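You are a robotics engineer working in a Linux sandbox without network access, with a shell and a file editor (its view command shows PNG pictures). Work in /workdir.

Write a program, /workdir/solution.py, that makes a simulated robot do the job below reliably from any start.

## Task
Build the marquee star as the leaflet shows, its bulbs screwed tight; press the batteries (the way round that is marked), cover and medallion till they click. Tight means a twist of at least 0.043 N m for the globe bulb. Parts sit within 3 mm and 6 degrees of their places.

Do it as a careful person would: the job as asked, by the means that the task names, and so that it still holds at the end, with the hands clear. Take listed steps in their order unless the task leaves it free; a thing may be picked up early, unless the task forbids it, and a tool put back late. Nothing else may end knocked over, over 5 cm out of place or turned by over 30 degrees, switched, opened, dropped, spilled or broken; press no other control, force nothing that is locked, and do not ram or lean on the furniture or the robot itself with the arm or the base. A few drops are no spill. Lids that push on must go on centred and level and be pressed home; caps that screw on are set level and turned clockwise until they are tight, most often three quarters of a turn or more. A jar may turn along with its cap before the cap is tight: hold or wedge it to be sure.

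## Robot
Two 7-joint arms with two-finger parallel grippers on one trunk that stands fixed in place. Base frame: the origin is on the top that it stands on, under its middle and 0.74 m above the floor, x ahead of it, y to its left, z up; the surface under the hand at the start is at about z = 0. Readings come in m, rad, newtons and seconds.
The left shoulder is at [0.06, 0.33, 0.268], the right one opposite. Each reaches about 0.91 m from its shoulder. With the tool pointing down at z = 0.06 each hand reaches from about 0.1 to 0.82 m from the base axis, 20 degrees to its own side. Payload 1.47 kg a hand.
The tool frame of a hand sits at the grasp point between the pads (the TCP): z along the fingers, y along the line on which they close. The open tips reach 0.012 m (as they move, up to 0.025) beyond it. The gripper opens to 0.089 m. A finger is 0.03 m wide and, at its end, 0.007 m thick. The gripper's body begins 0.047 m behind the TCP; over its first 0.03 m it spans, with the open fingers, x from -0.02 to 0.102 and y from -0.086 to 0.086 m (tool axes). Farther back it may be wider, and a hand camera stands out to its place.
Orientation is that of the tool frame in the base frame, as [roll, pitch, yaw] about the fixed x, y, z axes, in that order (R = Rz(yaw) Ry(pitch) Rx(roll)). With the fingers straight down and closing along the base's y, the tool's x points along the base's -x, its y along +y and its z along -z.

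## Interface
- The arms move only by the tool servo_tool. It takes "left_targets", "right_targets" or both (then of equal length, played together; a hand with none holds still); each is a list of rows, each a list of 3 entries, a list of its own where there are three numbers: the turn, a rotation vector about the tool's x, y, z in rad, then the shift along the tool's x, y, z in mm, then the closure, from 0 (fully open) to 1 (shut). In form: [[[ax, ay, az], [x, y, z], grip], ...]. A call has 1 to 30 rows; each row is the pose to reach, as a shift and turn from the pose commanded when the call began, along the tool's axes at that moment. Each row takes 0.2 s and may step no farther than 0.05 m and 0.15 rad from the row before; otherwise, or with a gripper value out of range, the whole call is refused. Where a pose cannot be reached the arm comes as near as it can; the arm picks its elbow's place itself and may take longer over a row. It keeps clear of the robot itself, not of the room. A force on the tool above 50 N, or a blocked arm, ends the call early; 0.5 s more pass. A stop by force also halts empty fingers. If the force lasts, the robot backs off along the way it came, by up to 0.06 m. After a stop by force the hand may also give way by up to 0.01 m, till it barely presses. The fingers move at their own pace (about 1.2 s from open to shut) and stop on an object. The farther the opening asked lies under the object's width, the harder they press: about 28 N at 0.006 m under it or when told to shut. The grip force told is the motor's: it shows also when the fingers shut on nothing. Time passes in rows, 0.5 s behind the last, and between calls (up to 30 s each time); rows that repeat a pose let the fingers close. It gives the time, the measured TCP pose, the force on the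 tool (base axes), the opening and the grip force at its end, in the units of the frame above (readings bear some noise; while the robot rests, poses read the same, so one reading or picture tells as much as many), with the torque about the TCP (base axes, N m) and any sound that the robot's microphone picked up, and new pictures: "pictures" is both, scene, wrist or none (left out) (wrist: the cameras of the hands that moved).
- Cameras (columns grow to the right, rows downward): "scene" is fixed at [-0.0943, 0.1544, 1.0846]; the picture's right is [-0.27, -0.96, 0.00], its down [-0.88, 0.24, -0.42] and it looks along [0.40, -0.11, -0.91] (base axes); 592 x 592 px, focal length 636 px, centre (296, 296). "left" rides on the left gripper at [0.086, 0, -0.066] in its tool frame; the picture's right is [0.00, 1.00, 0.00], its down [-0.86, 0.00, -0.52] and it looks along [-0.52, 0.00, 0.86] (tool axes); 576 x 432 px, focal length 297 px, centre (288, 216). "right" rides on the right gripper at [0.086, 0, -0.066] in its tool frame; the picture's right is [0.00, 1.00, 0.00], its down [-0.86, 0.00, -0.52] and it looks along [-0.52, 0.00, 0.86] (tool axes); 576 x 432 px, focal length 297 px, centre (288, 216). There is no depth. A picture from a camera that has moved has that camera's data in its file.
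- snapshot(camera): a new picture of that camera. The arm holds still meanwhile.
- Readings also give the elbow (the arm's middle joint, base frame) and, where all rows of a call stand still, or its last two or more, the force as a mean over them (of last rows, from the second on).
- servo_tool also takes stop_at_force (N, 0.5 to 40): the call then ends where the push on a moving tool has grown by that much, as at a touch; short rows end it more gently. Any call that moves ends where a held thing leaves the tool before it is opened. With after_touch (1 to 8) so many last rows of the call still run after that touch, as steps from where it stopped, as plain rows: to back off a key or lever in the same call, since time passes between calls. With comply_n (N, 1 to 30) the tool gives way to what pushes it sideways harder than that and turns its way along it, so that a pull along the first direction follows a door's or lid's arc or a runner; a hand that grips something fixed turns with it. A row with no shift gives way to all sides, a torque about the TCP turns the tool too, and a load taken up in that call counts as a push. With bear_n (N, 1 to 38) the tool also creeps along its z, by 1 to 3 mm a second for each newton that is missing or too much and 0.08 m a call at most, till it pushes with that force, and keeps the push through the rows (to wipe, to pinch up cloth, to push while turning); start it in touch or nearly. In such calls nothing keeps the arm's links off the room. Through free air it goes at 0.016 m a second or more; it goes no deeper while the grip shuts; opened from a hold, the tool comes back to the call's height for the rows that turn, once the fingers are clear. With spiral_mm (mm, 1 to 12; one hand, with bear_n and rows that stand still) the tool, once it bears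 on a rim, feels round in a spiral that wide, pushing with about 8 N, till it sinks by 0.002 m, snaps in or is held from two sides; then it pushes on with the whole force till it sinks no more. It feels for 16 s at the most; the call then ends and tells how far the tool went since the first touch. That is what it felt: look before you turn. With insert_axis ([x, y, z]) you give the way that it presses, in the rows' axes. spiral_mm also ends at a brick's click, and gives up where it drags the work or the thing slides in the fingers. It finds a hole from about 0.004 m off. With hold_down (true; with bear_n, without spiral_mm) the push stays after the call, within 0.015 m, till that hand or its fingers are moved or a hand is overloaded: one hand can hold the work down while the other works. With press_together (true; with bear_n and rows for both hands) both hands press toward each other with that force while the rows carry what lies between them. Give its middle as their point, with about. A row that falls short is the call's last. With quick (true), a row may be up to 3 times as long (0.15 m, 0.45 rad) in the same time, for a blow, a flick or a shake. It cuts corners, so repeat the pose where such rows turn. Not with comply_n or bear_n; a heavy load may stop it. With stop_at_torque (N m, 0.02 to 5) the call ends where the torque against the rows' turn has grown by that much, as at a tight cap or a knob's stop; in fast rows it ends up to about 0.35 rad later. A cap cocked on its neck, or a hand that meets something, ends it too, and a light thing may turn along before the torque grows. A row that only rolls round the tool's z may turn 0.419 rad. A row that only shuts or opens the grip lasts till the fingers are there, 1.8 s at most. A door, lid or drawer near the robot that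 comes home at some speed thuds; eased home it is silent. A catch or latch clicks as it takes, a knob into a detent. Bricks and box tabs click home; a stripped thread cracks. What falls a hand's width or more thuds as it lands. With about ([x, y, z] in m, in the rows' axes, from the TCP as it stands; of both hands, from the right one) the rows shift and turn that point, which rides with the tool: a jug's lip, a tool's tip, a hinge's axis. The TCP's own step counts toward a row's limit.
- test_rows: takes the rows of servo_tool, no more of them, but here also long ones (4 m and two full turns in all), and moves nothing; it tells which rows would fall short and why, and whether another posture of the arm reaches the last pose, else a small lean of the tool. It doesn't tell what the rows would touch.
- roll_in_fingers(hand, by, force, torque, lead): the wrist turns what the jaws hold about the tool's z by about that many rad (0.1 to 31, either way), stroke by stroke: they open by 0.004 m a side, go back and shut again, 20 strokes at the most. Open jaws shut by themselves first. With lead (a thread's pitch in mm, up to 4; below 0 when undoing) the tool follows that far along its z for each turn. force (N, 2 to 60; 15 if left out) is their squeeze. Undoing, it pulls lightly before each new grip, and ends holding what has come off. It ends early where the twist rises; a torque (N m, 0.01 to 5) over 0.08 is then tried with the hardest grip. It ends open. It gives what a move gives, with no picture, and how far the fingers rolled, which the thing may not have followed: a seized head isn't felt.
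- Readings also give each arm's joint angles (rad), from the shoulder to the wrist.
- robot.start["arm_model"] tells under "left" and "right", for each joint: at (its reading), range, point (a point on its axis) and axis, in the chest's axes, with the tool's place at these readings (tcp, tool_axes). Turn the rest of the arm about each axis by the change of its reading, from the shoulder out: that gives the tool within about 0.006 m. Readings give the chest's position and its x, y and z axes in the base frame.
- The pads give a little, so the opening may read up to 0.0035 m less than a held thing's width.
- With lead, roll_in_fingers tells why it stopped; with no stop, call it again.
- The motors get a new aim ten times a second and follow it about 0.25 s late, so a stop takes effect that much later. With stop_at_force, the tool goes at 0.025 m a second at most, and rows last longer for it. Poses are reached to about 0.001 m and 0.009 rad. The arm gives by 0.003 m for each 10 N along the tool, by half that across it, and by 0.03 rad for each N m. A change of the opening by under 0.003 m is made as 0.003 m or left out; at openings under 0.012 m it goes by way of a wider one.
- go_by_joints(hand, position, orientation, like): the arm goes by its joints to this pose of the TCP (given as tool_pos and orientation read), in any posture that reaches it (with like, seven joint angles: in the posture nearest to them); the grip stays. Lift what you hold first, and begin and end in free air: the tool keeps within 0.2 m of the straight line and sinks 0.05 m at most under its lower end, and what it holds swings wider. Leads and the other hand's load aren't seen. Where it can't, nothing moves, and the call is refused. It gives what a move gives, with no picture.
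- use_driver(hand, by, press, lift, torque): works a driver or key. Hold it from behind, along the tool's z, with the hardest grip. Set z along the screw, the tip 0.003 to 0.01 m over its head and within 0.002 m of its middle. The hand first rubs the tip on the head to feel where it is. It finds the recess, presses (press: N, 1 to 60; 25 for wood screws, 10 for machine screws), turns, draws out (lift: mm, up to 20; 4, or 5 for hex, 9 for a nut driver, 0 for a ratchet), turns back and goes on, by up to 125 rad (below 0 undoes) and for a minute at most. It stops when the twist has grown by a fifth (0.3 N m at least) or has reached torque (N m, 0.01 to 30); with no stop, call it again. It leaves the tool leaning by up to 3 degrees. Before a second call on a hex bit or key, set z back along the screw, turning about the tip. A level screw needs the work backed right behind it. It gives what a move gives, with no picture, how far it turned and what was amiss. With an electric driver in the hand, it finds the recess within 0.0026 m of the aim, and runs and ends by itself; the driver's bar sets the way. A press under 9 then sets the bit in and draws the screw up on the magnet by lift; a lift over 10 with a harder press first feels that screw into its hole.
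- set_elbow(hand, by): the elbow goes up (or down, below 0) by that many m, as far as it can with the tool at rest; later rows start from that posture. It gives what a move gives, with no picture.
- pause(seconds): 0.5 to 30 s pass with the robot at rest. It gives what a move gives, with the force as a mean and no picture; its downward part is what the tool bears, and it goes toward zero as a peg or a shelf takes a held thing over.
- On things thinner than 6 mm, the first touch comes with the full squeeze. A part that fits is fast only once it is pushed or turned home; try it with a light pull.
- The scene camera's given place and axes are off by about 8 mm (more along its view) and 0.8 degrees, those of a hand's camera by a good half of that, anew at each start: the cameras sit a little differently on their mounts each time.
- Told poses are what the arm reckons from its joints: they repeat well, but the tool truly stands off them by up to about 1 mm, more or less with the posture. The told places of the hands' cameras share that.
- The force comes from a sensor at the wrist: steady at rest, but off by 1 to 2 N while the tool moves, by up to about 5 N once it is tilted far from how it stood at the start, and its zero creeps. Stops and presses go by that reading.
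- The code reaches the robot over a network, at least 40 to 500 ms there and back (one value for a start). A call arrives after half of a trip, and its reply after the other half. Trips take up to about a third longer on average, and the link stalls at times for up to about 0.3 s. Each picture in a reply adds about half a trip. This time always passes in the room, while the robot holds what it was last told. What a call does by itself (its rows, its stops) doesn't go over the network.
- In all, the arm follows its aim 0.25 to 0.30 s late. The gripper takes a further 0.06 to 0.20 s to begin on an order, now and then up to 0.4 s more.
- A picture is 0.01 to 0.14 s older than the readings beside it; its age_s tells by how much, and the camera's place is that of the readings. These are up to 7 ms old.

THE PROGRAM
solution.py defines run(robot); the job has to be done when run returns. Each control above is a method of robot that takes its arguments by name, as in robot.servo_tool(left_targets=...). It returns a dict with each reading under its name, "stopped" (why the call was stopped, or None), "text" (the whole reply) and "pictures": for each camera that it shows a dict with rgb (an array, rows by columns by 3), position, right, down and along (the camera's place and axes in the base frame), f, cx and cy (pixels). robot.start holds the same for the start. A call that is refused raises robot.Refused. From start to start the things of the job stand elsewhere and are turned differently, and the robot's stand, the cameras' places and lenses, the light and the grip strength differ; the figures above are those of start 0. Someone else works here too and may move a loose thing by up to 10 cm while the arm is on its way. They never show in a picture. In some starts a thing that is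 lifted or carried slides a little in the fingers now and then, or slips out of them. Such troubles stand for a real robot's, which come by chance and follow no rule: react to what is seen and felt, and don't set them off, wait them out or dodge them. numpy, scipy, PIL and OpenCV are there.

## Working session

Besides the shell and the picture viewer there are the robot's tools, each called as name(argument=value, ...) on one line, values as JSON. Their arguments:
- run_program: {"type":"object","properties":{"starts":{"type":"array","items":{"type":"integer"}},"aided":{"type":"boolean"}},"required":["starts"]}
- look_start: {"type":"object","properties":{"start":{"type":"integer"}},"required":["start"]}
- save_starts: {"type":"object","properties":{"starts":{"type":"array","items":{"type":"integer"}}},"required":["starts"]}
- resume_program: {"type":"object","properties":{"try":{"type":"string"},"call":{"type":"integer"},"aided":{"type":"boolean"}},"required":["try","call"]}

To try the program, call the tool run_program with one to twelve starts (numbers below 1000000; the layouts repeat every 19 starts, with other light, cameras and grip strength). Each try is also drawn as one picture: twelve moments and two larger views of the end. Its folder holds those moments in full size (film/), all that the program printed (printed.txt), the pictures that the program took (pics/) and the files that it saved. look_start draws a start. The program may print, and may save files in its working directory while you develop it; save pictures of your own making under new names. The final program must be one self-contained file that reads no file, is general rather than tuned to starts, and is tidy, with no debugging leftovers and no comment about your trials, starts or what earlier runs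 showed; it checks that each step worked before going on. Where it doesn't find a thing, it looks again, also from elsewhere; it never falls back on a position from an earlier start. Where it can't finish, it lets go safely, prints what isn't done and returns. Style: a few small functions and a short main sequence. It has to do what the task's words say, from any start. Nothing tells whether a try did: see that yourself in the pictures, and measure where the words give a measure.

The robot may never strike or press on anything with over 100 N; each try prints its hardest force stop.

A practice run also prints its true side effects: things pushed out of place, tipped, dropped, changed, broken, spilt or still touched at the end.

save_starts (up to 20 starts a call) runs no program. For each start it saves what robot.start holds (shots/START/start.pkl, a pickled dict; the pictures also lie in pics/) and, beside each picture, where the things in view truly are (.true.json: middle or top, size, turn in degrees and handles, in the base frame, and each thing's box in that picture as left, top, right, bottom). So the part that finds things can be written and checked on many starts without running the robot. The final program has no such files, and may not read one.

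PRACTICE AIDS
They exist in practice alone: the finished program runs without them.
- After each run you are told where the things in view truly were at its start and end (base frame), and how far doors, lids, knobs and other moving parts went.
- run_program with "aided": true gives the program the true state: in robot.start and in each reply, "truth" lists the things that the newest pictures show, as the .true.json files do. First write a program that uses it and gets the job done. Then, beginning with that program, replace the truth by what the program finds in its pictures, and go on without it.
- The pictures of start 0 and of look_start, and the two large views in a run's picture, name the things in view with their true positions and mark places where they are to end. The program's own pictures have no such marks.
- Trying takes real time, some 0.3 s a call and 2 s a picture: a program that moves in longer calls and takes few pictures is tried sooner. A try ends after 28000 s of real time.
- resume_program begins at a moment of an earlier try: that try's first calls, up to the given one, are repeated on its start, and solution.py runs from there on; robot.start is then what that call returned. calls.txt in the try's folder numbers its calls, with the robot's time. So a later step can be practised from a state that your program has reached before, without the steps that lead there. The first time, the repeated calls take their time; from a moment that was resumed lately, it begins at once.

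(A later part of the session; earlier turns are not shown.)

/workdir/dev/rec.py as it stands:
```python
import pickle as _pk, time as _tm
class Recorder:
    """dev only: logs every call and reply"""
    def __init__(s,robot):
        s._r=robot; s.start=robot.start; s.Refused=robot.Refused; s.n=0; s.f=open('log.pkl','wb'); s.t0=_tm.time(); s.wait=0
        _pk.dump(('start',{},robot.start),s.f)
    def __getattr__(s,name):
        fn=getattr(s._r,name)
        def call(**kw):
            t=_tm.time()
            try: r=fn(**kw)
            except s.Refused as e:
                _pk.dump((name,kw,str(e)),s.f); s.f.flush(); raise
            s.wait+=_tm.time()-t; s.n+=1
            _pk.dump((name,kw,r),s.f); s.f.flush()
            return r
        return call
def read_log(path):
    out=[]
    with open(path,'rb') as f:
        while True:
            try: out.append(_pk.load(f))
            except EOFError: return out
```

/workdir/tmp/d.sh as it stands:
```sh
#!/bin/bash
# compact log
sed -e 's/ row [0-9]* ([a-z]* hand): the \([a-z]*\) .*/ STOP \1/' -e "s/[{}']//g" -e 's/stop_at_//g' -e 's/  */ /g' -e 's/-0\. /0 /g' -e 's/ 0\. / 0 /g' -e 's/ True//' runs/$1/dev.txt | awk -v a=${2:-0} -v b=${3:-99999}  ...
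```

View /workdir/runs/021_start68/film.png

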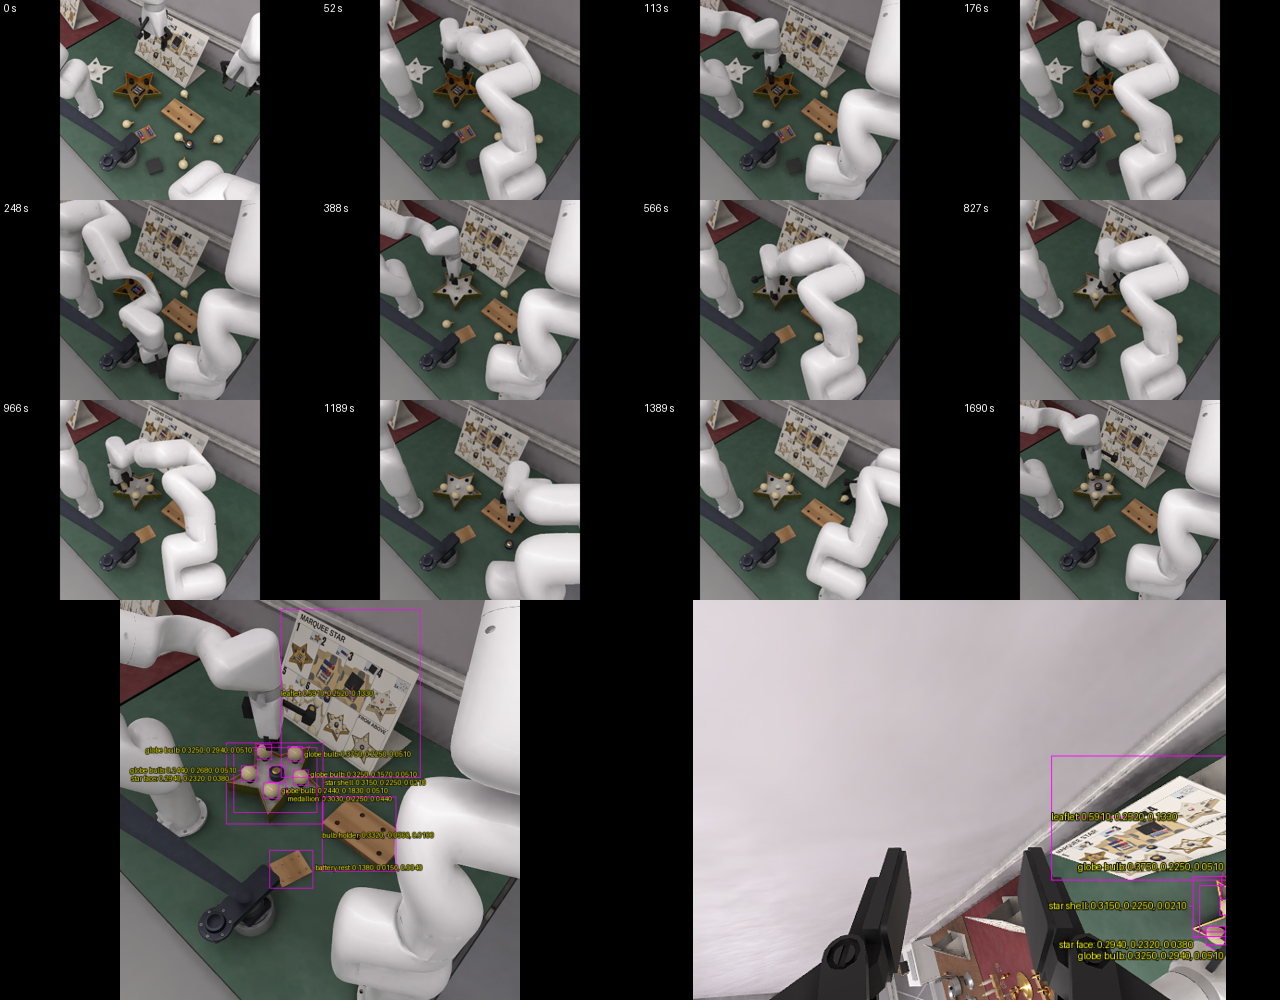

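```bash
cd /workdir && cat > tmp/o.sh <<'E'
#!/bin/bash
# unusual events of a run
grep -E "SETBACK|shift_one|put_away|NO GRIP|CRASH|thud|leant|END|feel_in|stopped|: the|blocked" runs/$1/dev.txt | grep -vE "the force on the tool changed by|the torque|click" | cut -c1-${2:-210}
E
for s in 56 57 58 59 60 61 62 63 64 65 68 72; do echo "== $s"; bash tmp/o.sh 021_start$s | head -16; done
```

```text
== 56
131  203   NO GRIP w 72.1
250  363 SETBACK in fit_cover : the cover does not go into its place
251  366 == put_away
798 1360 == shift_one
958 1620 END real 2363 cpu 233
== 57
393  649 SHORT right hand would fall short: row 4, 5, 6 (row 4: the arm would meet the robot's body; short by 0.013 m and 0.0 rad; no clear posture reaches the last pose from 
491  815 SHORT right hand would fall short: row 4, 5, 6 (row 4: the arm would meet the robot's body; short by 0.013 m and 0.0 rad; no clear posture reaches the last pose from 
491  815 == shift_one
613 1021 == shift_one
621 1038 == shift_one
778 1306 END real 1889 cpu 130
== 58
209  308 == shift_one
687 1116 == shift_one
846 1417   feel_in sank 12.0 ['the right tool went since the first touch: [-0.0004, -0.0006, -0.0119]', 'stopped in row 5 (right hand): it sank and bears again, or is held from two sides; the commanded pose is 
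858 1434 END real 1781 cpu 165
== 59
473  804 == shift_one
508  890 SETBACK in stand_bulb : the left arm can't get there
509  894 == put_away
509  894 SETBACK in stand_bulb : the left arm can't get there
667 1184 == shift_one
802 1434 == shift_one
989 1842 END real 2484 cpu 212
== 60
193  282   NO GRIP w 52.8
388  585 == shift_one
540  843 == shift_one
668 1045 == shift_one
668 1045 == shift_one
688 1086 == shift_one
830 1332   feel_in sank 11.9 ['the left tool went since the first touch: [-0.001, 0.0008, -0.0001]']
843 1351 END real 1716 cpu 164
== 61
294  478 SHORT right hand would fall short: row 6 (row 6: the arm would meet the robot's body; short by 0.006 m and 0.0 rad; no clear posture reaches the last pose from here; 
296  483 SHORT right hand would fall short: row 6 (row 6: the arm would meet the robot's body; short by 0.014 m and 0.0 rad; another posture of the arm reaches the last pose)
408  675 SHORT right hand would fall short: row 6 (row 6: the arm would meet the robot's body; short by 0.005 m and 0.0 rad; no clear posture reaches the last pose from here; 
410  680 SHORT right hand would fall short: row 6 (row 6: the arm would meet the robot's body; short by 0.012 m and 0.0 rad; another posture of the arm reaches the last pose)
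410  680 == shift_one
552  926 SHORT right hand would fall short: row 6 (row 6: the arm would meet the robot's body; short by 0.007 m and 0.0 rad; no clear posture reaches the last pose from here; 
554  930 SHORT right hand would fall short: row 6 (row 6: the arm would meet the robot's body; short by 0.015 m and 0.0 rad; another posture of the arm reaches the last pose)
554  930 == shift_one
692 1160 SHORT right hand would fall short: row 6 (row 6: the arm would meet the robot's body; short by 0.008 m and 0.0 rad; no clear posture reaches the last pose from here; 
694 1164 SHORT right hand would fall short: row 5, 6 (row 5: the arm would meet the robot's body; short by 0.003 m and 0.0 rad; another posture of the arm reaches the last pos
694 1164 == shift_one
837 1466   feel_in sank 7.9 ['the left tool went since the first touch: [-0.0008, 0.0005, -0.0073]', 'stopped in row 5 (left hand): it sank and bears again, or is held from two sides; the commanded pose is now 
855 1498 END real 2008 cpu 162
== 62
133  251   NO GRIP w 72.0
776 1481   feel_in sank 6.4 ['the left tool went since the first touch: [0.0, 0.0, -0.0058]', 'stopped in row 5 (left hand): it sank and bears again, or is held from two sides; the commanded pose is now the mea
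787 1503   feel_in sank 7.1 ['the left tool went since the first touch: [-0.0001, 0.0009, -0.0067]', 'stopped in row 5 (left hand): it sank and bears again, or is held from two sides; the commanded pose is now 
801 1529 END real 2279 cpu 144
== 63
493  825 == shift_one
614 1033 == shift_one
780 1314 END real 1965 cpu 127
== 64
480  780 == shift_one
605  989 == shift_one
769 1288 END real 1612 cpu 144
== 65
394  614 SETBACK in stand_bulb : the bulb does not go into its place
395  617 == put_away
498  790 SETBACK in stand_bulb : the bulb does not go into its place
675 1073   NO GRIP w 54.0
787 1253 SETBACK in stand_bulb : the bulb does not go into its place
788 1256 == put_away
849 1334 == shift_one
977 1549 == shift_one
1108 1779 == shift_one
1262 2035   feel_in sank 11.2 ['the right tool went since the first touch: [0.0021, -0.0005, 0.0]']
1276 2057 END real 2360 cpu 289
== 68
512 1072 == shift_one
635 1318 == shift_one
803 1633   feel_in sank 7.6 ['the left tool went since the first touch: [-0.0016, 0.0012, -0.0058]', 'stopped in row 5 (left hand): it sank and bears again, or is held from two sides; the commanded pose is now 
814 1665   feel_in sank 11.5 ['the left tool went since the first touch: [0.0025, 0.0005, 0.0001]']
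825 1684     l {'bear_n': 22} z 80.8 w 0.0 F -0.4 0.8 2.1 Tz -0.02 q7 -0.53 row 3 (left hand): the force on the tool passed its limit at 50 N (the read heard: snap
828 1690 END real 2705 cpu 281
== 72
134  273 SHORT left hand would fall short: row 29 (row 29: the arm would meet the robot's body; short by 0.01 m and 0.017 rad; another posture of the arm reaches the last pose
145  325 SHORT left hand would fall short: row 1, 2, 3, 4, 5, 6 (row 1: the arm would meet the robot's body; short by 0.006 m and 0.0 rad; no clear posture reaches the last po
160  358 SHORT left hand would fall short: row 11, 12, 13, 14, 15, 16, 17, 18, 19, 20, 21, 22, 23, 24, 25, 26, 27, 28, 29, 30 (row 11: the arm would meet the robot's body; sho
170  408 SHORT left hand would fall short: row 3, 4, 5, 6 (row 3: the arm would meet the robot's body; short by 0.01 m and 0.0 rad; no clear posture reaches the last pose from
188  450 SETBACK in fit_cover : the left arm can't get there
189  484 == put_away
578 1273 == shift_one
704 1522 == shift_one
821 1750 == shift_one
821 1750 == shift_one
931 2040     l {'bear_n': 3, 'stop_at_torque': 0.1} z 82.3 w 38.0 F -0.5 -1.2 0.3 Tz 0.02 q7 0.65 row 14 (left hand): the arm was blocked (arm near the robot's body); the co
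1106 2317   feel_in sank 10.9 ['the left tool went since the first touch: [-0.0004, 0.001, -0.0108]', 'stops so far: 1', 'stopped in row 5 (left hand): it sank and bears again, or is held from two sides; the co
1120 2345 END real 2995 cpu 285
```

```bash
cd /workdir && bash tmp/d.sh 021_start68 785 830; cat tmp/c.py; python tmp/c.py 021_start68 815 828
```

```text
786 1601 see medallion sup 0.97 [ 230.2 -176.3 0 0. 0 0. ] moved 0.7 err nan/nan/nan
786 1601 choose inf medallion [ 230.2 -176.3 0 ] (left, tilt 0) 0.6s
791 1609 see medallion sup 0.75 [ 230.4 -176. 0 0. 0 0 ] moved 0.3 err nan/nan/nan
792 1612 gripped w 41.9
797 1619 hold medallion sup 0.94 change [ 0.2 0.6 0.5 0.1 -0.6 0 ] err nan/nan/nan
797 1619 see shell sup 0.86 [300.6 224.4 0 0. 0 -0.6] moved 1.5 err nan/nan/nan
800 1625 hold medallion sup 0.86 change [-0.3 -0.2 0 -0.1 0 0 ] err nan/nan/nan
800 1625 see shell sup 0.67 [300.5 224.4 0 0. 0 -0.6] moved 0.1 err nan/nan/nan
802 1629 l force: 3 z 73.1 w 41.6 F -0.3 0.3 1.4 Tz -0.03 q7 -0.55 STOP force
802 1629 lower: over seat 10.8 off [ 0.6 -0.4 10.8 0 -0.1 0 ] aim-pose [ 0.2 0 0.2 0 0.1 -0.1]
803 1633 l bear_n: 8 z 65.5 w 41.6 F 0.0 0.3 1.5 Tz -0.05 q7 -0.56 row 5 (left hand): it sank and bears again, or is held from two sides; the 
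803 1633 feel_in sank 7.6 [the left tool went since the first touch: [-0.0016, 0.0012, -0.0058], stopped in row 5 (left hand): it sank and bears again
808 1637 hold medallion sup 0.91 change [-1.2 0.2 -0.5 0 -6.4 0.2] err nan/nan/nan
808 1637 see shell sup 0.85 [300.3 224.7 0 0. 0 -0.6] moved 0.3 err nan/nan/nan
811 1642 hold medallion sup 0.83 change [-0.3 -0.3 0.3 0 0.1 -0.1] err nan/nan/nan
811 1642 see shell sup 0.69 [300.4 225.2 0 0. 0 -0.6] moved 0.5 err nan/nan/nan
813 1646 l force: 3 z 71.8 w 41.6 F 0.5 0.2 0.1 Tz -0.04 q7 -0.64 STOP force
813 1646 lower: over seat 9.7 off [-0.6 0.2 9.7 0.1 0.4 0.1] aim-pose [-0.3 0.1 -0.1 -0.1 0.3 0 ]
814 1665 l bear_n: 8 z 60.3 w 41.6 F -1.7 3.3 7.0 Tz -0.02 q7 -0.66 
814 1665 feel_in sank 11.5 [the left tool went since the first touch: [0.0025, 0.0005, 0.0001]]
820 1672 see shell sup 0.82 [302.5 224. 0 0. 0 0.3] moved 2.4 err nan/nan/nan
822 1677 l force: 3 z 82.0 w 0.0 F 0.6 0.4 0.8 Tz -0.02 q7 -0.53 STOP force
823 1680 l bear_n: 10 z 81.8 w 0.0 F -3.3 1.8 9.3 Tz -0.02 q7 -0.53 
824 1683 l bear_n: 16 z 81.6 w 0.0 F -5.3 1.1 16.2 Tz -0.02 q7 -0.53 
825 1684 l bear_n: 22 z 80.8 w 0.0 F -0.4 0.8 2.1 Tz -0.02 q7 -0.53 STOP force
825 1684 MOUNTED medallion
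826 1686 == clear_hands
828 1690 END real 2705 cpu 281
import sys,numpy as np
exec(open('/workdir/dev/rec.py').read())
np.set_printoptions(precision=2,suppress=True,linewidth=200)
L=read_log('/workdir/runs/%s/log.pkl'%sys.argv[1]); n=0
a,b=int(sys.argv[2]),int(sys.argv[3])
for name,kw,r in L[1:]:
    if not isinstance(r,str): n+=1
    if a<=n<=b:
        if isinstance(r,str): print('REF',kw.get('hand'),np.round(kw.get('position',0),3),np.round(kw.get('like',0),2)); continue
        if name in('snapshot','test_rows'): continue
        h=kw.get('hand') or ('left' if 'left_targets' in kw else 'right'); t=kw.get(h+'_targets')
        std=('time','left_','right_','chest','right joints','left joints')
        print(n,h[0],name[:5],(len(t),np.r_[t[-1][0],t[-1][1],t[-1][2]].round(2).tolist()) if t else '',(np.array(r[h+'_tool_pos'])*1000).round().astype(int).tolist(),'w',r[h+'_gripper_width'],'q',np.round(r[h+'_joint angles'],2).tolist(),*[l[:200] for l in r['text'].split('\n') if not l.startswith(std)])
815 l servo (1, [0.0, -0.0, 0.0, -0.0, 0.0, 0.0, 0.44]) [303, 227, 60] w 0.0495 q [0.46, -0.43, -0.11, 3.04, 0.07, 0.44, -0.67]
816 l servo (3, [0.0, -0.0, 0.0, 7.0, 0.45, -59.59, 0.44]) [302, 227, 118] w 0.0495 q [0.42, -0.67, -0.08, 2.98, 0.04, 0.74, -0.62]
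817 l servo (1, [0.0, -0.0, -0.0, 0.0, -0.0, 0.0, 1.0]) [302, 226, 118] w 0.0 q [0.42, -0.66, -0.08, 2.98, 0.04, 0.74, -0.62]
818 l go_by  [301, 224, 141] w 0.0 q [0.41, -0.64, -0.0, 2.86, 0.0, 0.92, -0.54]
821 l servo (2, [-0.0, -0.0, -0.02, 2.12, -1.01, 48.0, 1.0]) [302, 224, 93] w 0.0 q [0.41, -0.49, 0.0, 2.93, 0.0, 0.71, -0.53]
822 l servo (14, [0.0, -0.0, 0.0, 0.0, -0.0, 20.0, 1.0]) [302, 224, 82] w 0.0 q [0.41, -0.45, 0.0, 2.94, 0.0, 0.65, -0.53] stopped in row 10 (left hand): the force on the tool changed by as much as was asked; the commanded pose now lies on the row's line, as far along as the tool got
823 l servo (10, [0.0, 0.0, 0.0, 0.0, -0.11, 0.0, 1.0]) [303, 224, 82] w 0.0 q [0.41, -0.44, 0.0, 2.94, 0.0, 0.65, -0.53]
824 l servo (10, [0.0, 0.0, 0.0, -0.51, 0.24, 0.0, 1.0]) [303, 224, 82] w 0.0 q [0.41, -0.44, 0.0, 2.94, 0.0, 0.65, -0.53]
825 l servo (10, [0.0, 0.0, 0.0, -0.6, 0.54, 0.0, 1.0]) [302, 224, 81] w 0.0 q [0.41, -0.45, 0.0, 2.94, 0.0, 0.65, -0.53] heard: snap stops so far: 1, the hardest at 50 N stopped in row 3 (left hand): the force on the tool passed its limit at 50 N (the readings are from after the stop); the commanded pose is now the measured one
826 l servo (3, [0.0, 0.0, 0.0, 0.0, -0.0, -70.0, 1.0]) [303, 224, 151] w 0.0 q [0.41, -0.65, 0.0, 2.84, 0.0, 0.95, -0.53] stops so far: 1, the hardest at 50 N
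827 l servo (1, [0.0, -0.0, -0.0, -0.0, 0.0, 0.0, 0.86]) [303, 224, 151] w 0.0119 q [0.41, -0.65, 0.0, 2.84, 0.0, 0.96, -0.53] stops so far: 1, the hardest at 50 N
828 l servo (4, [0.0, -0.0, -0.0, 0.04, 0.03, -18.7, 0.86]) [303, 224, 170] w 0.0119 q [0.41, -0.68, 0.0, 2.8, 0.0, 1.02, -0.53] stops so far: 1, the hardest at 50 N
```

```bash
cd /workdir && bash tmp/d.sh 021_start56 114 162; echo ...; bash tmp/d.sh 021_start56 176 184; bash tmp/d.sh 021_start56 249 345 | grep -v "parts"
```

```text
114 178 l bear_n: 10 z 43.2 w 0.0 F -1.7 2.0 10.2 Tz -0.01 q7 2.14 heard: snap
114 178 MOUNTED battery
115 180 == fit_cover
115 180 == inspect
121 188 see cover sup 0.50 [ 197.3 -338.4 0 0. 0 159.7] moved 47.2 err nan/nan/nan
121 188 choose inf cover [ 197.3 -338.4 0 ] (right, tilt 29) 0.3s
125 195 see cover sup 0.78 [ 197.8 -338.6 0 0. 0 159.9] moved 0.6 err nan/nan/nan
125 195 choose inf cover [ 197.8 -338.6 0 ] (right, tilt 29) 0.3s
130 201 see cover sup 0.59 [ 197.2 -337.9 0 0. 0 70.4] moved 46.9 err nan/nan/nan
131 203 NO GRIP w 72.1
132 203 see cover sup 0.84 [ 198.1 -338.4 0 0. 0 69.8] moved 1.1 err nan/nan/nan
132 203 choose inf cover [ 198.1 -338.4 0 ] (left, tilt 29) 0.2s
140 217 see cover sup 0.77 [ 197.4 -335.9 0 0. 0 69. ] moved 2.6 err nan/nan/nan
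140 217 choose inf cover [ 197.4 -335.9 0 ] (left, tilt 29) 0.2s
145 223 see cover sup 0.68 [ 197.7 -336.3 0 0. 0 69.2] moved 0.5 err nan/nan/nan
146 225 gripped w 58.0
153 236 hold cover sup 0.87 change [-0.9 -0.6 0.6 0.2 -0.1 0.3] err nan/nan/nan
153 236 see shell sup 0.99 [356.5 123.9 0 0. 0 -1.2] moved 1.0 err nan/nan/nan
156 244 hold cover sup 0.86 change [ 1.1 0.1 -0.7 -0.1 -2.2 -0.1] err nan/nan/nan
156 244 see shell sup 0.84 [356.6 123.7 0 0. 0 -1.1] moved 0.2 err nan/nan/nan
158 247 l force: 3 z 53.9 w 58.0 F 0.4 0.0 1.4 Tz 0.02 q7 2.68 STOP force
158 247 lower: over seat 12.8 off [-0.1 0.3 12.8 0 0.2 -0.4] aim-pose [ 0.1 0.4 0.3 0.2 0.2 -0.2]
161 250 l force: 3 z 53.9 w 58.0 F 0.6 0.4 1.3 Tz 0.04 q7 2.68 STOP force
161 250 lower: over seat 12.8 off [-0.2 -0.4 12.8 0 0.2 0 ] aim-pose [ 0 0. 0 0 0 0.]
...
178 268 hold cover sup 0.75 change [-0.4 0.2 -0.2 0 0.2 -0.2] err nan/nan/nan
178 268 see shell sup 1.00 [356.6 124.1 0 0. 0 -1.1] moved 0.4 err nan/nan/nan
181 276 hold cover sup 0.88 change [ 0.5 -0.3 0.1 -0.1 -0.2 0.1] err nan/nan/nan
181 276 see shell sup 0.95 [356.4 124.3 0 0. 0 -1.1] moved 0.3 err nan/nan/nan
183 279 l force: 3 z 53.7 w 58.0 F 0.5 -0.1 1.2 Tz 0.03 q7 2.68 STOP force
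183 279 lower: over seat 12.8 off [ 0.2 0 12.8 -0.3 0 -0.3] aim-pose [0 0.5 0.1 0 0 -0.2]
250 363 SETBACK in fit_cover : the cover does not go into its place
250 363 == clear_hands
251 366 == put_away
257 380 l force: 3 z 31.8 w 58.0 F 0.7 0.6 0.9 Tz -0.05 q7 1.25 STOP force
257 380 lower: over seat 1.2 off [ 0.2 0.7 1.2 0.2 0 0 ] aim-pose [ 0.1 0.8 -0.8 -0.1 0 0.1]
259 382 == survey
304 439 == fit_cover
304 439 == inspect
307 472 see cover sup 0.69 [ 600. -210.4 0 0. 0 90.8] moved 47.3 err nan/nan/nan
307 472 choose inf cover [ 600. -210.4 0 ] (right, tilt 0) 0.2s
313 482 see cover sup 0.96 [ 600.5 -210.4 0 0. 0 90.6] moved 0.5 err nan/nan/nan
313 482 choose inf cover [ 600.5 -210.4 0 ] (right, tilt 0) 0.2s
318 488 see cover sup 0.28 [ 600.5 -210.9 0 0. 0 90.7] moved 0.5 err nan/nan/nan
319 490 gripped w 57.6
327 500 hold cover sup 0.86 change [-2.1 -0.2 1.7 -0.2 -0.5 -0.5] err nan/nan/nan
327 500 see shell sup 0.97 [358. 126.6 0 0. 0 -0.7] moved 2.3 err nan/nan/nan
330 504 hold cover sup 0.94 change [ 0.4 -0.1 -0.5 0 -0.3 0.1] err nan/nan/nan
330 504 see shell sup 0.39 [357.8 126.7 0 0. 0 -0.8] moved 0.3 err nan/nan/nan
332 509 r force: 3 z 36.9 w 57.6 F -0.7 0.0 0.6 Tz 0.01 q7 -0.57 STOP force
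332 509 lower: over seat -1.1 off [-0.1 -0.1 -1.1 0.1 0.2 -0.4] aim-pose [-0.1 0.1 -0.1 0.1 0.1 -0.3]
338 515 see shell sup 1.00 [357.9 126.7 0 0. 0 -0.8] moved 0.1 err nan/nan/nan
340 520 r force: 3 z 50.0 w 0.0 F -0.1 -0.1 0.1 Tz 0.0 q7 -0.55 STOP force
341 522 r bear_n: 10 z 48.4 w 0.0 F -3.0 -3.5 10.5 Tz 0.0 q7 -0.55 heard: snap
341 522 MOUNTED cover
342 524 == fit_face
342 524 choose inf face [317.4 467.3 0 ] (left, tilt 0) 0.7s
```

```bash
cd /workdir && ls runs/021_start56/*.jpg | awk -F/ '{print $3}' | sed -n 1,200p | tr '\n' ' ' | cut -c1-1500; cat tmp/v.py
```

```text
v059_battery.jpg v064_battery.jpg v070_held.jpg v070_shell.jpg v073_held.jpg v073_shell.jpg v081_shell.jpg v089_battery.jpg v094_battery.jpg v100_held.jpg v100_shell.jpg v103_held.jpg v103_shell.jpg v111_shell.jpg v121_cover.jpg v125_cover.jpg v130_cover.jpg v132_cover.jpg v140_cover.jpg v145_cover.jpg v153_held.jpg v153_shell.jpg v156_held.jpg v156_shell.jpg v178_held.jpg v178_shell.jpg v181_held.jpg v181_shell.jpg v203_held.jpg v203_shell.jpg v206_held.jpg v206_shell.jpg v228_held.jpg v228_shell.jpg v231_held.jpg v231_shell.jpg v307_cover.jpg v313_cover.jpg v318_cover.jpg v327_held.jpg v327_shell.jpg v330_held.jpg v330_shell.jpg v338_shell.jpg v349_face.jpg v354_face.jpg v360_held.jpg v360_shell.jpg v363_held.jpg v363_shell.jpg v381_bulb.jpg v386_bulb.jpg v395_held.jpg v395_holder.jpg v398_held.jpg v398_holder.jpg v406_bulb.jpg v411_bulb.jpg v417_held.jpg v417_shell.jpg v420_held.jpg v420_shell.jpg v480_bulb.jpg v485_bulb.jpg v491_held.jpg v491_holder.jpg v494_held.jpg v494_holder.jpg v502_bulb.jpg v507_bulb.jpg v513_held.jpg v513_shell.jpg v516_held.jpg v516_shell.jpg v583_bulb.jpg v588_bulb.jpg v596_held.jpg v596_holder.jpg v599_held.jpg v599_holder.jpg v607_bulb.jpg v612_bulb.jpg v618_held.jpg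 v618_shell.jpg v621_held.jpg v621_shell.jpg v698_bulb.jpg v703_bulb.jpg v714_held.jpg v714_holder.jpg v717_held.jpg v717_holder.jpg v725_bulb.jpg v730_bulb.jpg v736_held.jpg v736_shell.jpg v739_held.jpg v739_shell.jpg v802_bulb.jpg v807_bulb.jpg v824_bulb.jpg v829_bulb.jpg v837_hel
import cv2,numpy as np,sys,glob
# v.py cols scale run:call[:tag] ...
cols,sc=int(sys.argv[1]),float(sys.argv[2]); ims=[]
for a in sys.argv[3:]:
    p=a.split(':'); f=sorted(glob.glob('/workdir/runs/%s/v%03d_%s*.jpg'%(p[0],int(p[1]),p[2] if len(p)>2 else '')))[0]
    im=cv2.imread(f)
    if sc>0: im=im[230:760,290:860]
    im=cv2.resize(im,None,fx=abs(sc),fy=abs(sc),interpolation=3); cv2.putText(im,a,(4,16),0,.5,(0,255,255),1); ims.append(im)
ims+=[ims[0]*0]*(-len(ims)%cols)
cv2.imwrite('/workdir/tmp/m.png',np.vstack([np.hstack(ims[k:k+cols]) for k in range(0,len(ims),cols)]))
```

```bash
cd /workdir && python tmp/v.py 3 0.75 021_start56:121 021_start56:125 021_start56:130 021_start56:132 021_start56:145 021_start56:156:held; grep -n "def open_ends" -B1 -A16 src/d_vision.py; grep -n "COVER" src/c_parts.py
```

```text
192-
193:def open_ends(views, pose):
194-    """Positive if the cover's x runs through its open ends: only a skirt is much darker at its foot than the table."""
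195-    evidence = 0.0
196-    for side, sign in zip(pose @ turn(z=around(4)), (1, -1, 1, -1)):
197-        lines = apply(side @ shift(z=(-0.004, 0.0035, 0.01)), grid(0.029, np.linspace(-0.02, 0.02, 21), 0))
198-        for view in views:
199-            facing = unit(spot(view.camera) - lines[1, 10]) @ side[:3, 0]
200-            light, weight = view.probe("light", lines)
201-            dip = np.log(light[1] ** 2 / light[0] / light[2])
202-            evidence += sign * max(0, facing - 0.2) * ((dip + 0.45) * weight.min(0)).mean()
203-    return evidence
204-
205-
206-def trim_stem(views, pose):
207-    return refine(views, BULB, pose, (0.0005, 0.0005, 0.0005, 0.05, 0.05, 0), pose, (6, 4, 3, 2))[0]
208-
209-
162:COVER = Kind(
185:         COVER: shift(z=(0.0102,)) @ turn(z=np.pi / 2),
```

View /workdir/tmp/m.png

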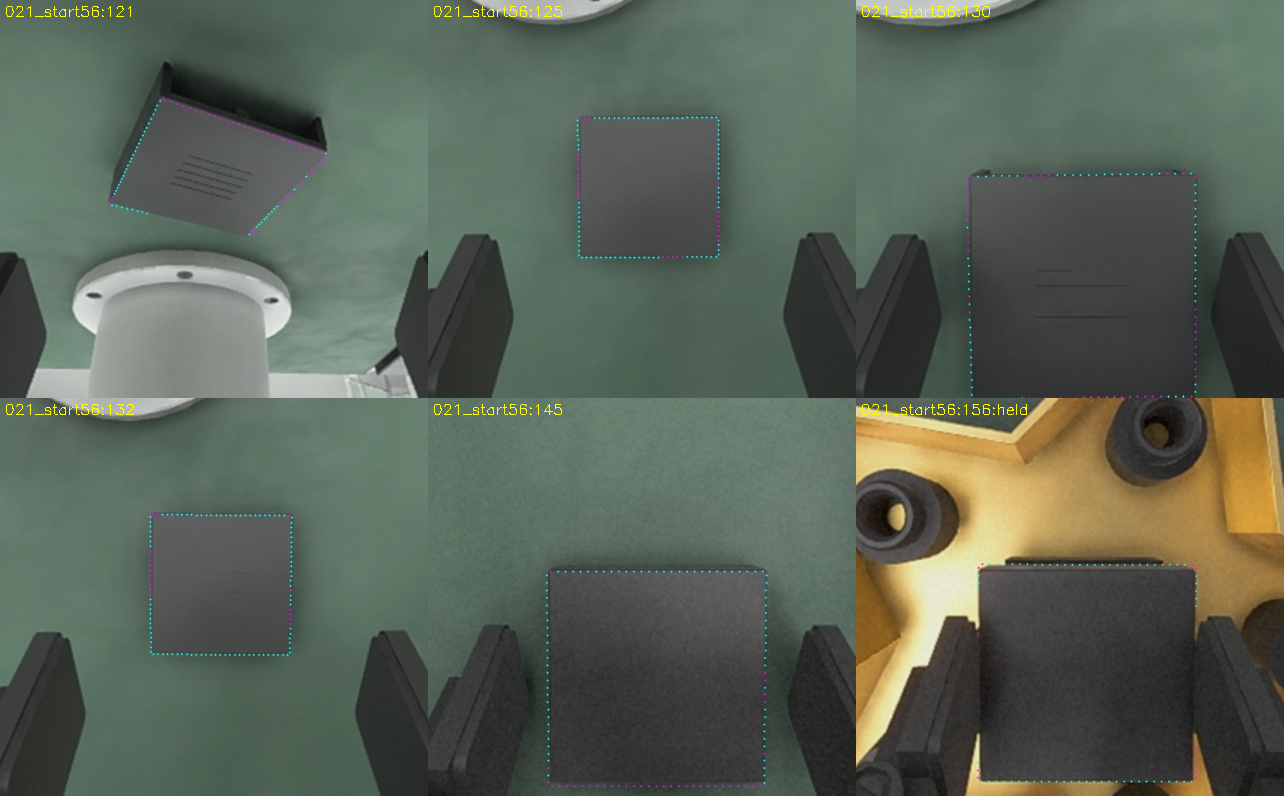

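```bash
cd /workdir && cat dev/replay.py | sed -n 16,60p; sed -n 1,75p src/d_vision.py; sed -n 158,172p src/c_parts.py; ls -t tmp/*.py | head -20
```

```text
class Replay:
    class Refused(Exception): pass
    def __init__(s,run):
        L=read_log(run+'/log.pkl'); s.start=L[0][2]; s.shots=[]; T={}; state=s.start
        for name,kw,rep in L:
            if isinstance(rep,str): continue
            for t in rep.get('truth',[]): T[(t['name'],tuple(t['centre']))]=t
            if 'left_tool_pos' in rep: state=rep
            if name=='snapshot': s.shots.append((state,kw['camera'],rep))
        s.truth=list(T.values()); s.k=0
    def snapshot(s,camera):
        state,cam,rep=s.shots[s.k]; s.k+=1; assert cam==camera,(cam,camera)
        for a in s.world.arms: a.read(state)
        return rep
# ---------------------------------------------------------------- seeing

def ramp(value, off, on):
    return np.clip((value - off) / (on - off), 0, 1)


def balanced(rgb):
    """The picture, scaled so that the green table top has one fixed colour."""
    image = rgb.astype(np.float32) + 4
    pixels = cv2.blur(image, (5, 5))[::4, ::4].reshape(-1, 3)
    green = (pixels[:, 1] > 1.12 * pixels[:, 0]) & (pixels[:, 1] > 1.05 * pixels[:, 2]) & (pixels[:, 1] > 33)
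    table = np.median(pixels[green], 0) if green.mean() > 0.01 else np.float32((70, 91, 77))
    return image / table * np.float32((0.77, 1, 0.85))


def colours(image):
    """How light each pixel is, and how well it matches each named colour, from 0 to 1."""
    red, green, blue = cv2.split(cv2.GaussianBlur(image, (0, 0), 0.7))
    u, v, light = np.log(red / green), np.log(blue / green), np.maximum(red, green)
    pale = ramp(u, -0.13, -0.06) * ramp(u, 0.17, 0.12)
    return {"light": light,
            "table": ramp(u, -0.1, -0.17) * ramp(v, 0.05, -0.03) * ramp(v, -0.5, -0.35),
            "white": pale * ramp(v, -0.18, -0.11) * ramp(v, 0.15, 0.08) * ramp(light, 1.0, 1.4),
            "cream": pale * ramp(v, -0.5, -0.38) * ramp(v, -0.07, -0.14) * ramp(light, 0.7, 1.0),
            "wood": ramp(u, 0.1, 0.16) * ramp(v, -0.62, -0.5) * ramp(v, -0.1, -0.18) * ramp(light, 0.95, 1.25),
            "gold": ramp(u, -0.1, 0.02) * ramp(v, -0.33, -0.5),
            "brass": ramp(v, -0.15, -1.3),
            "warm": ramp(u, -0.02, 0.06) * ramp(v, -0.1, -0.25),
            "dark": ramp(u, -0.15, -0.07) * ramp(v, -0.25, -0.12) * ramp(v, 0.2, 0.1) * ramp(light, 1.2, 0.95),
            "blue": ramp(v, 0.04, 0.13) * ramp(u, 0.4, 0.25) * ramp(light, 1.6, 1.25),
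            "red": ramp(u, 0.35, 0.6) * ramp(v, -0.45, -0.25)}


class View:
    """A hand camera's picture, with the pixels that the robot itself or the leaflet covers."""

    def __init__(self, picture, arm):
        axes = np.array([picture["right"], picture["down"], picture["along"]]).T
        self.told = frame(picture["position"], Rotation.from_matrix(axes).as_rotvec())
        self.arm, self.tool = arm, arm.pose
        self.focal, self.centre = picture["f"], np.array([picture["cx"], picture["cy"]]) - 0.5
        self.image = balanced(picture["rgb"])
        self.colours = colours(self.image)
        self.open = np.zeros(self.image.shape[:2], np.uint8)
        self.open[2:-2, 2:-2] = 1
        fingers = hand_boxes(arm.width)[:4] + arm.doubt * np.array([[-1], [1]])
        for box in corners(fingers):
            self.hide(apply(self.tool, box))

    @property
    def camera(self):
        return self.told @ self.arm.mount

    def pixels(self, local):
        """Where points that are given in the camera's frame lie in the picture."""
        return local[..., :2] / np.maximum(local[..., 2:], 0.005) * self.focal + self.centre

    def hide(self, points):
        outline = cv2.convexHull(self.pixels(apply(inv(self.camera), points)).clip(-9e3, 9e3).astype(np.int32))
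        cv2.fillConvexPoly(self.open, outline, 0)

    def hide_spheres(self, balls):
        local = apply(inv(self.camera), balls[:, :3])
        for centre, pixel, radius in zip(local, self.pixels(local), balls[:, 3]):
            if centre[2] > radius + 0.01 and abs(pixel).max() < 2000:
                size = self.focal * radius / centre[2] * (norm(centre) / centre[2]) ** 0.5
                cv2.circle(self.open, (round(pixel[0]), round(pixel[1])), round(size), 0, -1)

    def index(self, pixels):
        height, width = self.open.shape
        return np.clip(pixels[..., 1] + 0.5, 0, height - 1).astype(int), np.clip(pixels[..., 0] + 0.5, 0, width - 1).astype(int)

    def probe(self, colour, points):
        """The colour's strength at points of the room, and the weight of each: 0 where it can't be seen."""
        local = (points - spot(self.camera)) @ self.camera[:3, :3]
     ("red", True, grid((0.012, 0.021), (-0.0045, 0.0045), 0.002)),
     ("blue", False, sides(rectangle(0.031, 0.011, 0), 0.01)[0])],
    0.003, around(36), battery_edges, badge=("red", grid((0.012, 0.021), (-0.0045, 0.0045), -0.002)),
    height=0.007, width=0.0138, tips=-0.0045, leeway=(0.003, 0.002, 0.22, 0))
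COVER = Kind(
    "cover", spheres(np.vstack([sheet(0.029, 0.029, 0.016), sides(rectangle(0.029, 0.029, 0), 0.006)[0]])),
    [("dark", True, ring(0.015, 0.016, 6)),
     ("dark", True, sides(rectangle(0.025, 0.025, 0.016), 0.01)[0]),
     ("dark", True, rectangle(0.026, 0.026, 0.016)),
     ("dark", False, sides(rectangle(0.037, 0.037, 0.01), 0.012)[0])],
    0.005, around(32)[:8], cover_edges, width=0.0577, tips=0.005, leeway=(0.012, 0.003, 0, 0))
MEDALLION = Kind(
    "medallion", spheres(np.vstack([*(ring(0.021, z) for z in (0, 0.01, 0.02)), ring(0.011, 0.024, 12)])),
    [("blue", True, ring(0.017, 0.02, 12)),
     ("warm", True, ring(0.0075, 0.0235, 8)),
tmp/dm.py
tmp/dry.py
tmp/lay.py
tmp/mklay.py
tmp/q1.py
tmp/w3.py
tmp/w2.py
tmp/w1.py
tmp/g1.py
tmp/hb1.py
tmp/hb0.py
tmp/sc.py
tmp/w8.py
tmp/w7.py
tmp/w6.py
tmp/w5.py
tmp/w4.py
tmp/cv1.py
tmp/l3.py
tmp/e5.py
```

```bash
cd /workdir && cat tmp/cv1.py; cat tmp/hb0.py; head -30 dev/lib.py; sed -n 75,260p src/d_vision.py
```

```text
exec(open('/workdir/tmp/pv.py').read())
ims=[]
for run,calls in (('016_start16',(129,133,321)),('016_start18',(132,140,305)),('016_start20',(189,196,201))):
    R=Run(run)
    for c in calls:
        v=R.view(c); t=true_of(v,'cover')[0]
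        p=frame(np.array(t['centre'])*(1,1,0))
        px=v.pixels(apply(inv(v.camera),spot(p)[None]+(0,0,.008)))[0].astype(int)
        rgb=R.shots[c][2]['pictures'][R.shots[c][1]]['rgb']; rgb=np.pad(rgb,((90,90),(90,90),(0,0)))
        im=cv2.resize(rgb[px[1]+20:px[1]+160,px[0]+10:px[0]+170,::-1],None,fx=2.6,fy=2.6,interpolation=3); im=np.clip(im*1.6,0,255).astype(np.uint8)
        cv2.putText(im,'%s:%d'%(run,c),(4,16),0,.5,(0,255,255),1); ims.append(im)
cv2.imwrite('tmp/m.png',np.vstack([np.hstack(ims[k:k+3]) for k in range(0,9,3)]))
# collect held-bulb views
exec(open('/workdir/tmp/pv.py').read())
import glob,re
out=[]
for d in sorted(glob.glob('runs/016_*')):
    run=d[5:]; R=Run(run); grip=0
    for l in open(d+'/dev.txt'):
        if 'gripped' in l: grip+=1
        if 'hold bulb' in l:
            c=int(l.split()[0]); v=R.view(c); a=v.arm
            ts=true_of(v,'bulb')
            if not ts: continue
            t=min(ts,key=lambda t:norm(t['centre']-spot(a.pose)))
            out.append(dict(run=run,c=c,grip=grip,t=t,pic=R.shots[c][2]['pictures'][a.name],pose=a.pose,width=a.width,mount=a.mount,line=l))
pickle.dump(out,open('tmp/hb.pkl','wb')); print(len(out)); print(out[0]['t'],out[3]['t'])
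E=np.array([[float(x) for x in o['line'].split('err')[1].split('/')] for o in out]); print((abs(E[:,3])>5).sum(), [(o['run'][-2:],o['c'],e[3]) for o,e in zip(out,E) if abs(e[3])>4])
import glob,pickle,json,sys,time
for _f in sorted(glob.glob('/workdir/src/*.py')): exec(compile(open(_f).read(),_f,'exec'))
exec(open('/workdir/dev/rec.py').read())
np.set_printoptions(precision=1,suppress=True,linewidth=170)
class FakeArm:
    def __init__(s,pose,width,mount=np.eye(4),doubt=0.001): s.pose=pose;s.width=width;s.mount=mount;s.doubt=doubt
def old(f,fix=None):
    d=pickle.load(open(f,'rb'));T=np.eye(4);T[:3,:3]=d['R'];T[:3,3]=d['p']
    v=View(d['pic'],FakeArm(T,d['w'],np.eye(4) if fix is None else frame(fix[:3],fix[3:6]),0.008 if fix is None else 0.001));v.rgb=d['pic']['rgb'];return v
PAL={'table':(0,90,0),'white':(255,255,255),'cream':(255,255,0),'wood':(160,100,60),'gold':(255,140,0),'dark':(255,0,255),'blue':(0,0,255),'red':(255,0,0)}
def classes(v):
    o=sum(v.colours[k][...,None]*np.array(c) for k,c in PAL.items())/np.maximum(1,sum(v.colours[k] for k in PAL))[...,None]
    return (o*(0.35+0.65*v.open[...,None])).astype(np.uint8)[...,::-1]
def overlay(v,items,sc=1,crop=None):
    im=cv2.resize((np.clip(v.image/2.6,0,1)**0.8*255).astype(np.uint8)[...,::-1],None,fx=sc,fy=sc,interpolation=cv2.INTER_CUBIC)
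    for kind,pose in items:
        rel=inv(v.camera)@pose
        if kind.edges:
            P,E_,N=v.edges(kind,rel,2);px=v.pixels(apply(rel,P));good=abs(np.nan_to_num(((px-E_)*N).sum(1),nan=9))<1
        else: px=v.pixels(apply(rel,kind.solid[::3,:3]));good=np.ones(len(px),bool)
        for p,g in zip(px,good): cv2.circle(im,tuple(((p.clip(-999,999)+.5)*sc-.5).round().astype(int)),1,(255,255,0) if g else (255,0,255),-1)
    if crop:
        c=((v.pixels(spot(inv(v.camera)@items[0][1]))+.5)*sc).astype(int).clip(0,(576*sc,432*sc));h=crop//2
        im=cv2.copyMakeBorder(im,h,h,h,h,0)[c[1]:c[1]+crop,c[0]:c[0]+crop]
    return im
def sheet_out(ims,cols,sc=1):
    ims=list(ims)+[ims[0]*0]*(-len(ims)%cols)
    M=np.vstack([np.hstack(ims[k:k+cols]) for k in range(0,len(ims),cols)])
    cv2.imwrite('/workdir/tmp/m.png',cv2.resize(M,None,fx=sc,fy=sc,interpolation=3) if sc!=1 else M)
def show(T): return np.r_[spot(T)*1000,np.degrees(Rotation.from_matrix(T[:3,:3]).as_euler('xyz'))]
        local = (points - spot(self.camera)) @ self.camera[:3, :3]
        index = self.index(self.pixels(local))
        return self.colours[colour][index], self.open[index] * (0.2 / np.maximum(local[..., 2], 0.1)) ** 2

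    def edges(self, kind, pose, reach):
        """Finds a model's edges (posed in the camera's frame): model points, pixels found and edge normals."""
        found, steps = [], np.arange(-reach - 2, reach + 2.1, 0.5)
        for points, directions, inside in kind.edges(spot(inv(pose))):
            pixels = self.pixels(apply(pose, points))
            along = unit(self.pixels(apply(pose, points + 1e-4 * unit(directions))) - pixels)
            normals = np.c_[-along[:, 1], along[:, 0]]
            strips = (pixels[:, None, None] + normals[:, None, None] * steps[:, None]
                      + along[:, None, None] * np.array([-1, 0, 1])[:, None, None])
            profiles = np.stack([ndimage.map_coordinates(channel, [strips[..., 1], strips[..., 0]], order=1).mean(1)
                                 for channel in cv2.split(self.image)], -1)
            slopes = -2 * ndimage.gaussian_filter1d(profiles, 1.2, axis=1, order=1)
            strength = norm(slopes, axis=2) / 1.7 if inside is None else slopes @ inside
            rows, peak = np.arange(len(points)), (strength * np.exp(-(steps / reach) ** 2 / 2))[:, 3:-3].argmax(1) + 3
            peak = peak + (strength[rows, peak + 1] > strength[rows, peak]) - (strength[rows, peak - 1] > strength[rows, peak])
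            before, top, after = (strength[rows, peak + k] for k in (-1, 0, 1))
            offsets = steps[peak] + 0.25 * np.clip((before - after) / np.minimum(before - 2 * top + after, -1e-6), -1, 1)
            edge = pixels + normals * offsets[:, None]
            shown = (self.open[self.index(pixels)] & self.open[self.index(edge)]) > 0
            edge[(top < 0.035) | (top < before) | (top < after)] = np.nan
            found.append((points[shown], edge[shown], normals[shown]))
        return [np.vstack(part) for part in zip(*found)]


HEIGHTS = np.linspace(-1, 1, 10000)
DIRECTIONS = vectors(*np.sqrt(1 - HEIGHTS ** 2) * [f(2.39996 * np.arange(10000)) for f in (np.cos, np.sin)], HEIGHTS)


def share(views, colour, points):
    """The colour's strength at the points over all views; 0.5 where no view shows them."""
    strength, weight = np.swapaxes([view.probe(colour, points) for view in views], 0, 1)
    return ((strength * weight).sum(0) + 0.005) / (weight.sum(0) + 0.01)


def likeness(views, probes, poses):
    """How well the pictures match the probes at each pose, from 0 to 1."""
    total = 1.0
    for colour, present, points in probes:
        strength = share(views, colour, apply(poses, points)).mean(-1)
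        total = total * (0.05 + 0.95 * (strength if present else 1 - strength))
    return total ** (1 / len(probes))


def nudged(pose, axes, change):
    """The pose after shifts and turns (six numbers) along the given axes, about its own origin."""
    pivot = frame(spot(pose), rotvec(axes))
    return pivot @ frame(change[..., :3], change[..., 3:6]) @ inv(pivot) @ pose


def settle(views, probes, pose, spread, axes=np.eye(4)):
    """Climbs to the nearby pose that matches the probes best; returns it and its likeness."""
    random, spread = np.random.default_rng(0), np.asarray(spread, float)
    middle, width = np.zeros(6), np.ones(6)
    for _ in range(6):
        trials = np.vstack([middle, middle + width * random.normal(size=(300, 6))]) * (spread > 0)
        scores = likeness(views, probes, nudged(pose, axes, trials * spread))
        best = trials[np.argsort(0.004 * (trials ** 2).sum(1) - scores)[:30]]
        middle, width = best.mean(0), best.std(0) + 0.03
    pose = nudged(pose, axes, middle * spread)
    return pose, likeness(views, probes, pose)


def search(views, kind, places, count=1, taken=()):
    """The best poses of a kind of thing over the places, apart from each other and the taken spots, with their likeness."""
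    middle = likeness(views, kind.probes[:1], frame(places))
    poses = combine(frame(places[np.argsort(-middle)[:np.clip((middle > 0.55).sum(), 1, 2500)]]), turn(z=kind.turns))
    scores = np.concatenate([likeness(views, kind.probes, part) for part in np.array_split(poses, len(poses) // 4000 + 1)])
    spread = (kind.step, kind.step, 0, 0, 0, np.diff(kind.turns).max(initial=0) / 2)
    found = []
    while len(found) < count + 2 and scores.max() > 0.3:
        start = poses[scores.argmax()]
        pose, score = settle(views, kind.probes, start, spread)
        if all(norm(spot(pose) - other) > 0.025 for other in (*taken, *(spot(other) for other, _ in found))):
            found.append((pose, score))
        scores[cdist(spot(poses), [spot(start), spot(pose)]).min(1) < 0.02] = 0
    return sorted(found, key=lambda entry: -entry[1])


def fit_edges(views, kind, posed, spread, reaches):
    """Finds the unknowns for which the model, posed(unknowns) in each camera's frame, lies on the edges.

    Returns them and the share of the edge points in sight that agree.
    """
    spread = np.asarray(spread, float)
    unknowns = np.zeros(len(spread))
    for reach in reaches:
        found = [view.edges(kind, pose, reach) for view, pose in zip(views, posed(unknowns * spread))]

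        def misses(values):
            return np.nan_to_num(np.concatenate([((view.pixels(apply(pose, points)) - pixels) * normals).sum(1)
                                                 for view, pose, (points, pixels, normals)
                                                 in zip(views, posed(values * spread), found)]), nan=99)

        miss = misses(unknowns)
        slopes = np.array([misses(unknowns + 0.01 * step) - miss for step in np.eye(len(spread))]).T / 0.01
        step = np.zeros(len(spread))
        for _ in range(5):
            weighted = slopes.T / (1 + ((miss + slopes @ step) / (0.25 * reach)) ** 2) ** 2 / 0.7 ** 2
            step = -np.linalg.solve(weighted @ slopes + np.eye(len(spread)), weighted @ miss + unknowns)
        unknowns = unknowns + step
    return unknowns * spread, (abs(misses(unknowns)) < 1).sum() / max(len(miss), 25)


def refine(views, kind, pose, spread, axes=np.eye(4), reaches=(7, 5, 3, 2, 2)):
    change, support = fit_edges(views, kind, lambda change: [inv(view.camera) @ nudged(pose, axes, change) for view in views],
                                spread, reaches)
    return nudged(pose, axes, change), support


def pointing(position, direction):
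    """A bulb's pose: z along its stem, y level."""
    return frame(position) @ turn(z=np.arctan2(direction[1], direction[0])) @ turn(y=np.arccos(np.clip(direction[2], -1, 1)))


def open_ends(views, pose):
    """Positive if the cover's x runs through its open ends: only a skirt is much darker at its foot than the table."""
    evidence = 0.0
    for side, sign in zip(pose @ turn(z=around(4)), (1, -1, 1, -1)):
        lines = apply(side @ shift(z=(-0.004, 0.0035, 0.01)), grid(0.029, np.linspace(-0.02, 0.02, 21), 0))
        for view in views:
            facing = unit(spot(view.camera) - lines[1, 10]) @ side[:3, 0]
            light, weight = view.probe("light", lines)
            dip = np.log(light[1] ** 2 / light[0] / light[2])
            evidence += sign * max(0, facing - 0.2) * ((dip + 0.45) * weight.min(0)).mean()
    return evidence


def trim_stem(views, pose):
    return refine(views, BULB, pose, (0.0005, 0.0005, 0.0005, 0.05, 0.05, 0), pose, (6, 4, 3, 2))[0]


def find_stem(views, pose, directions, bias):
    """The bulb's pose with its stem along the direction in which the pictures best show a brass outline."""
    depths = np.r_[np.tile(np.linspace(0.026, 0.034, 6), 2), [0.035] * 7][:, None]
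    angles = np.r_[[-1] * 6, [1] * 6, np.linspace(-0.75, 0.75, 7)][:, None] * np.pi / 2
    axis, total, weights = directions[:, None] * depths, 0.0, 0.01
    for view in views:
        eye = spot(view.camera) - spot(pose)
        sight = unit(eye - axis)
        side = unit(np.cross(directions[:, None], sight))
        outward = np.cos(angles) * np.cross(sight, side) + np.sin(angles) * side
        gap = max(0.001, 1.5 * norm(eye) / view.focal)
        inner, weight = view.probe("brass", spot(pose) + axis + (0.0054 - gap) * outward)
        outer, _ = view.probe("brass", spot(pose) + axis + (0.0054 + gap) * outward)
        shown = beside_globe(axis + 0.0054 * outward, eye)
        total = total + ((np.minimum(inner - outer, 0.5) - 0.05) * weight * shown).mean(1)
        weights += weight.max()
    return trim_stem(views, aimed(pose, directions[np.argmax(total / weights + bias)]))


def held_stem(view, pose):
    """The pose of a bulb in the fingers: as expected, unless its stem shows better in another direction."""
    near = DIRECTIONS[DIRECTIONS @ pose[:3, 2] > 0.6]
    found = find_stem([view], pose, near, -0.25 * norm(near - pose[:3, 2], axis=1))
    before, now = (refine([view], STEM_ALONE, guess, (0, 0, 0, 0.05, 0.05, 0), guess, (6, 4, 3, 2))[1] for guess in (pose, found))
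    return found if now > before + 0.05 else trim_stem([view], pose)
```

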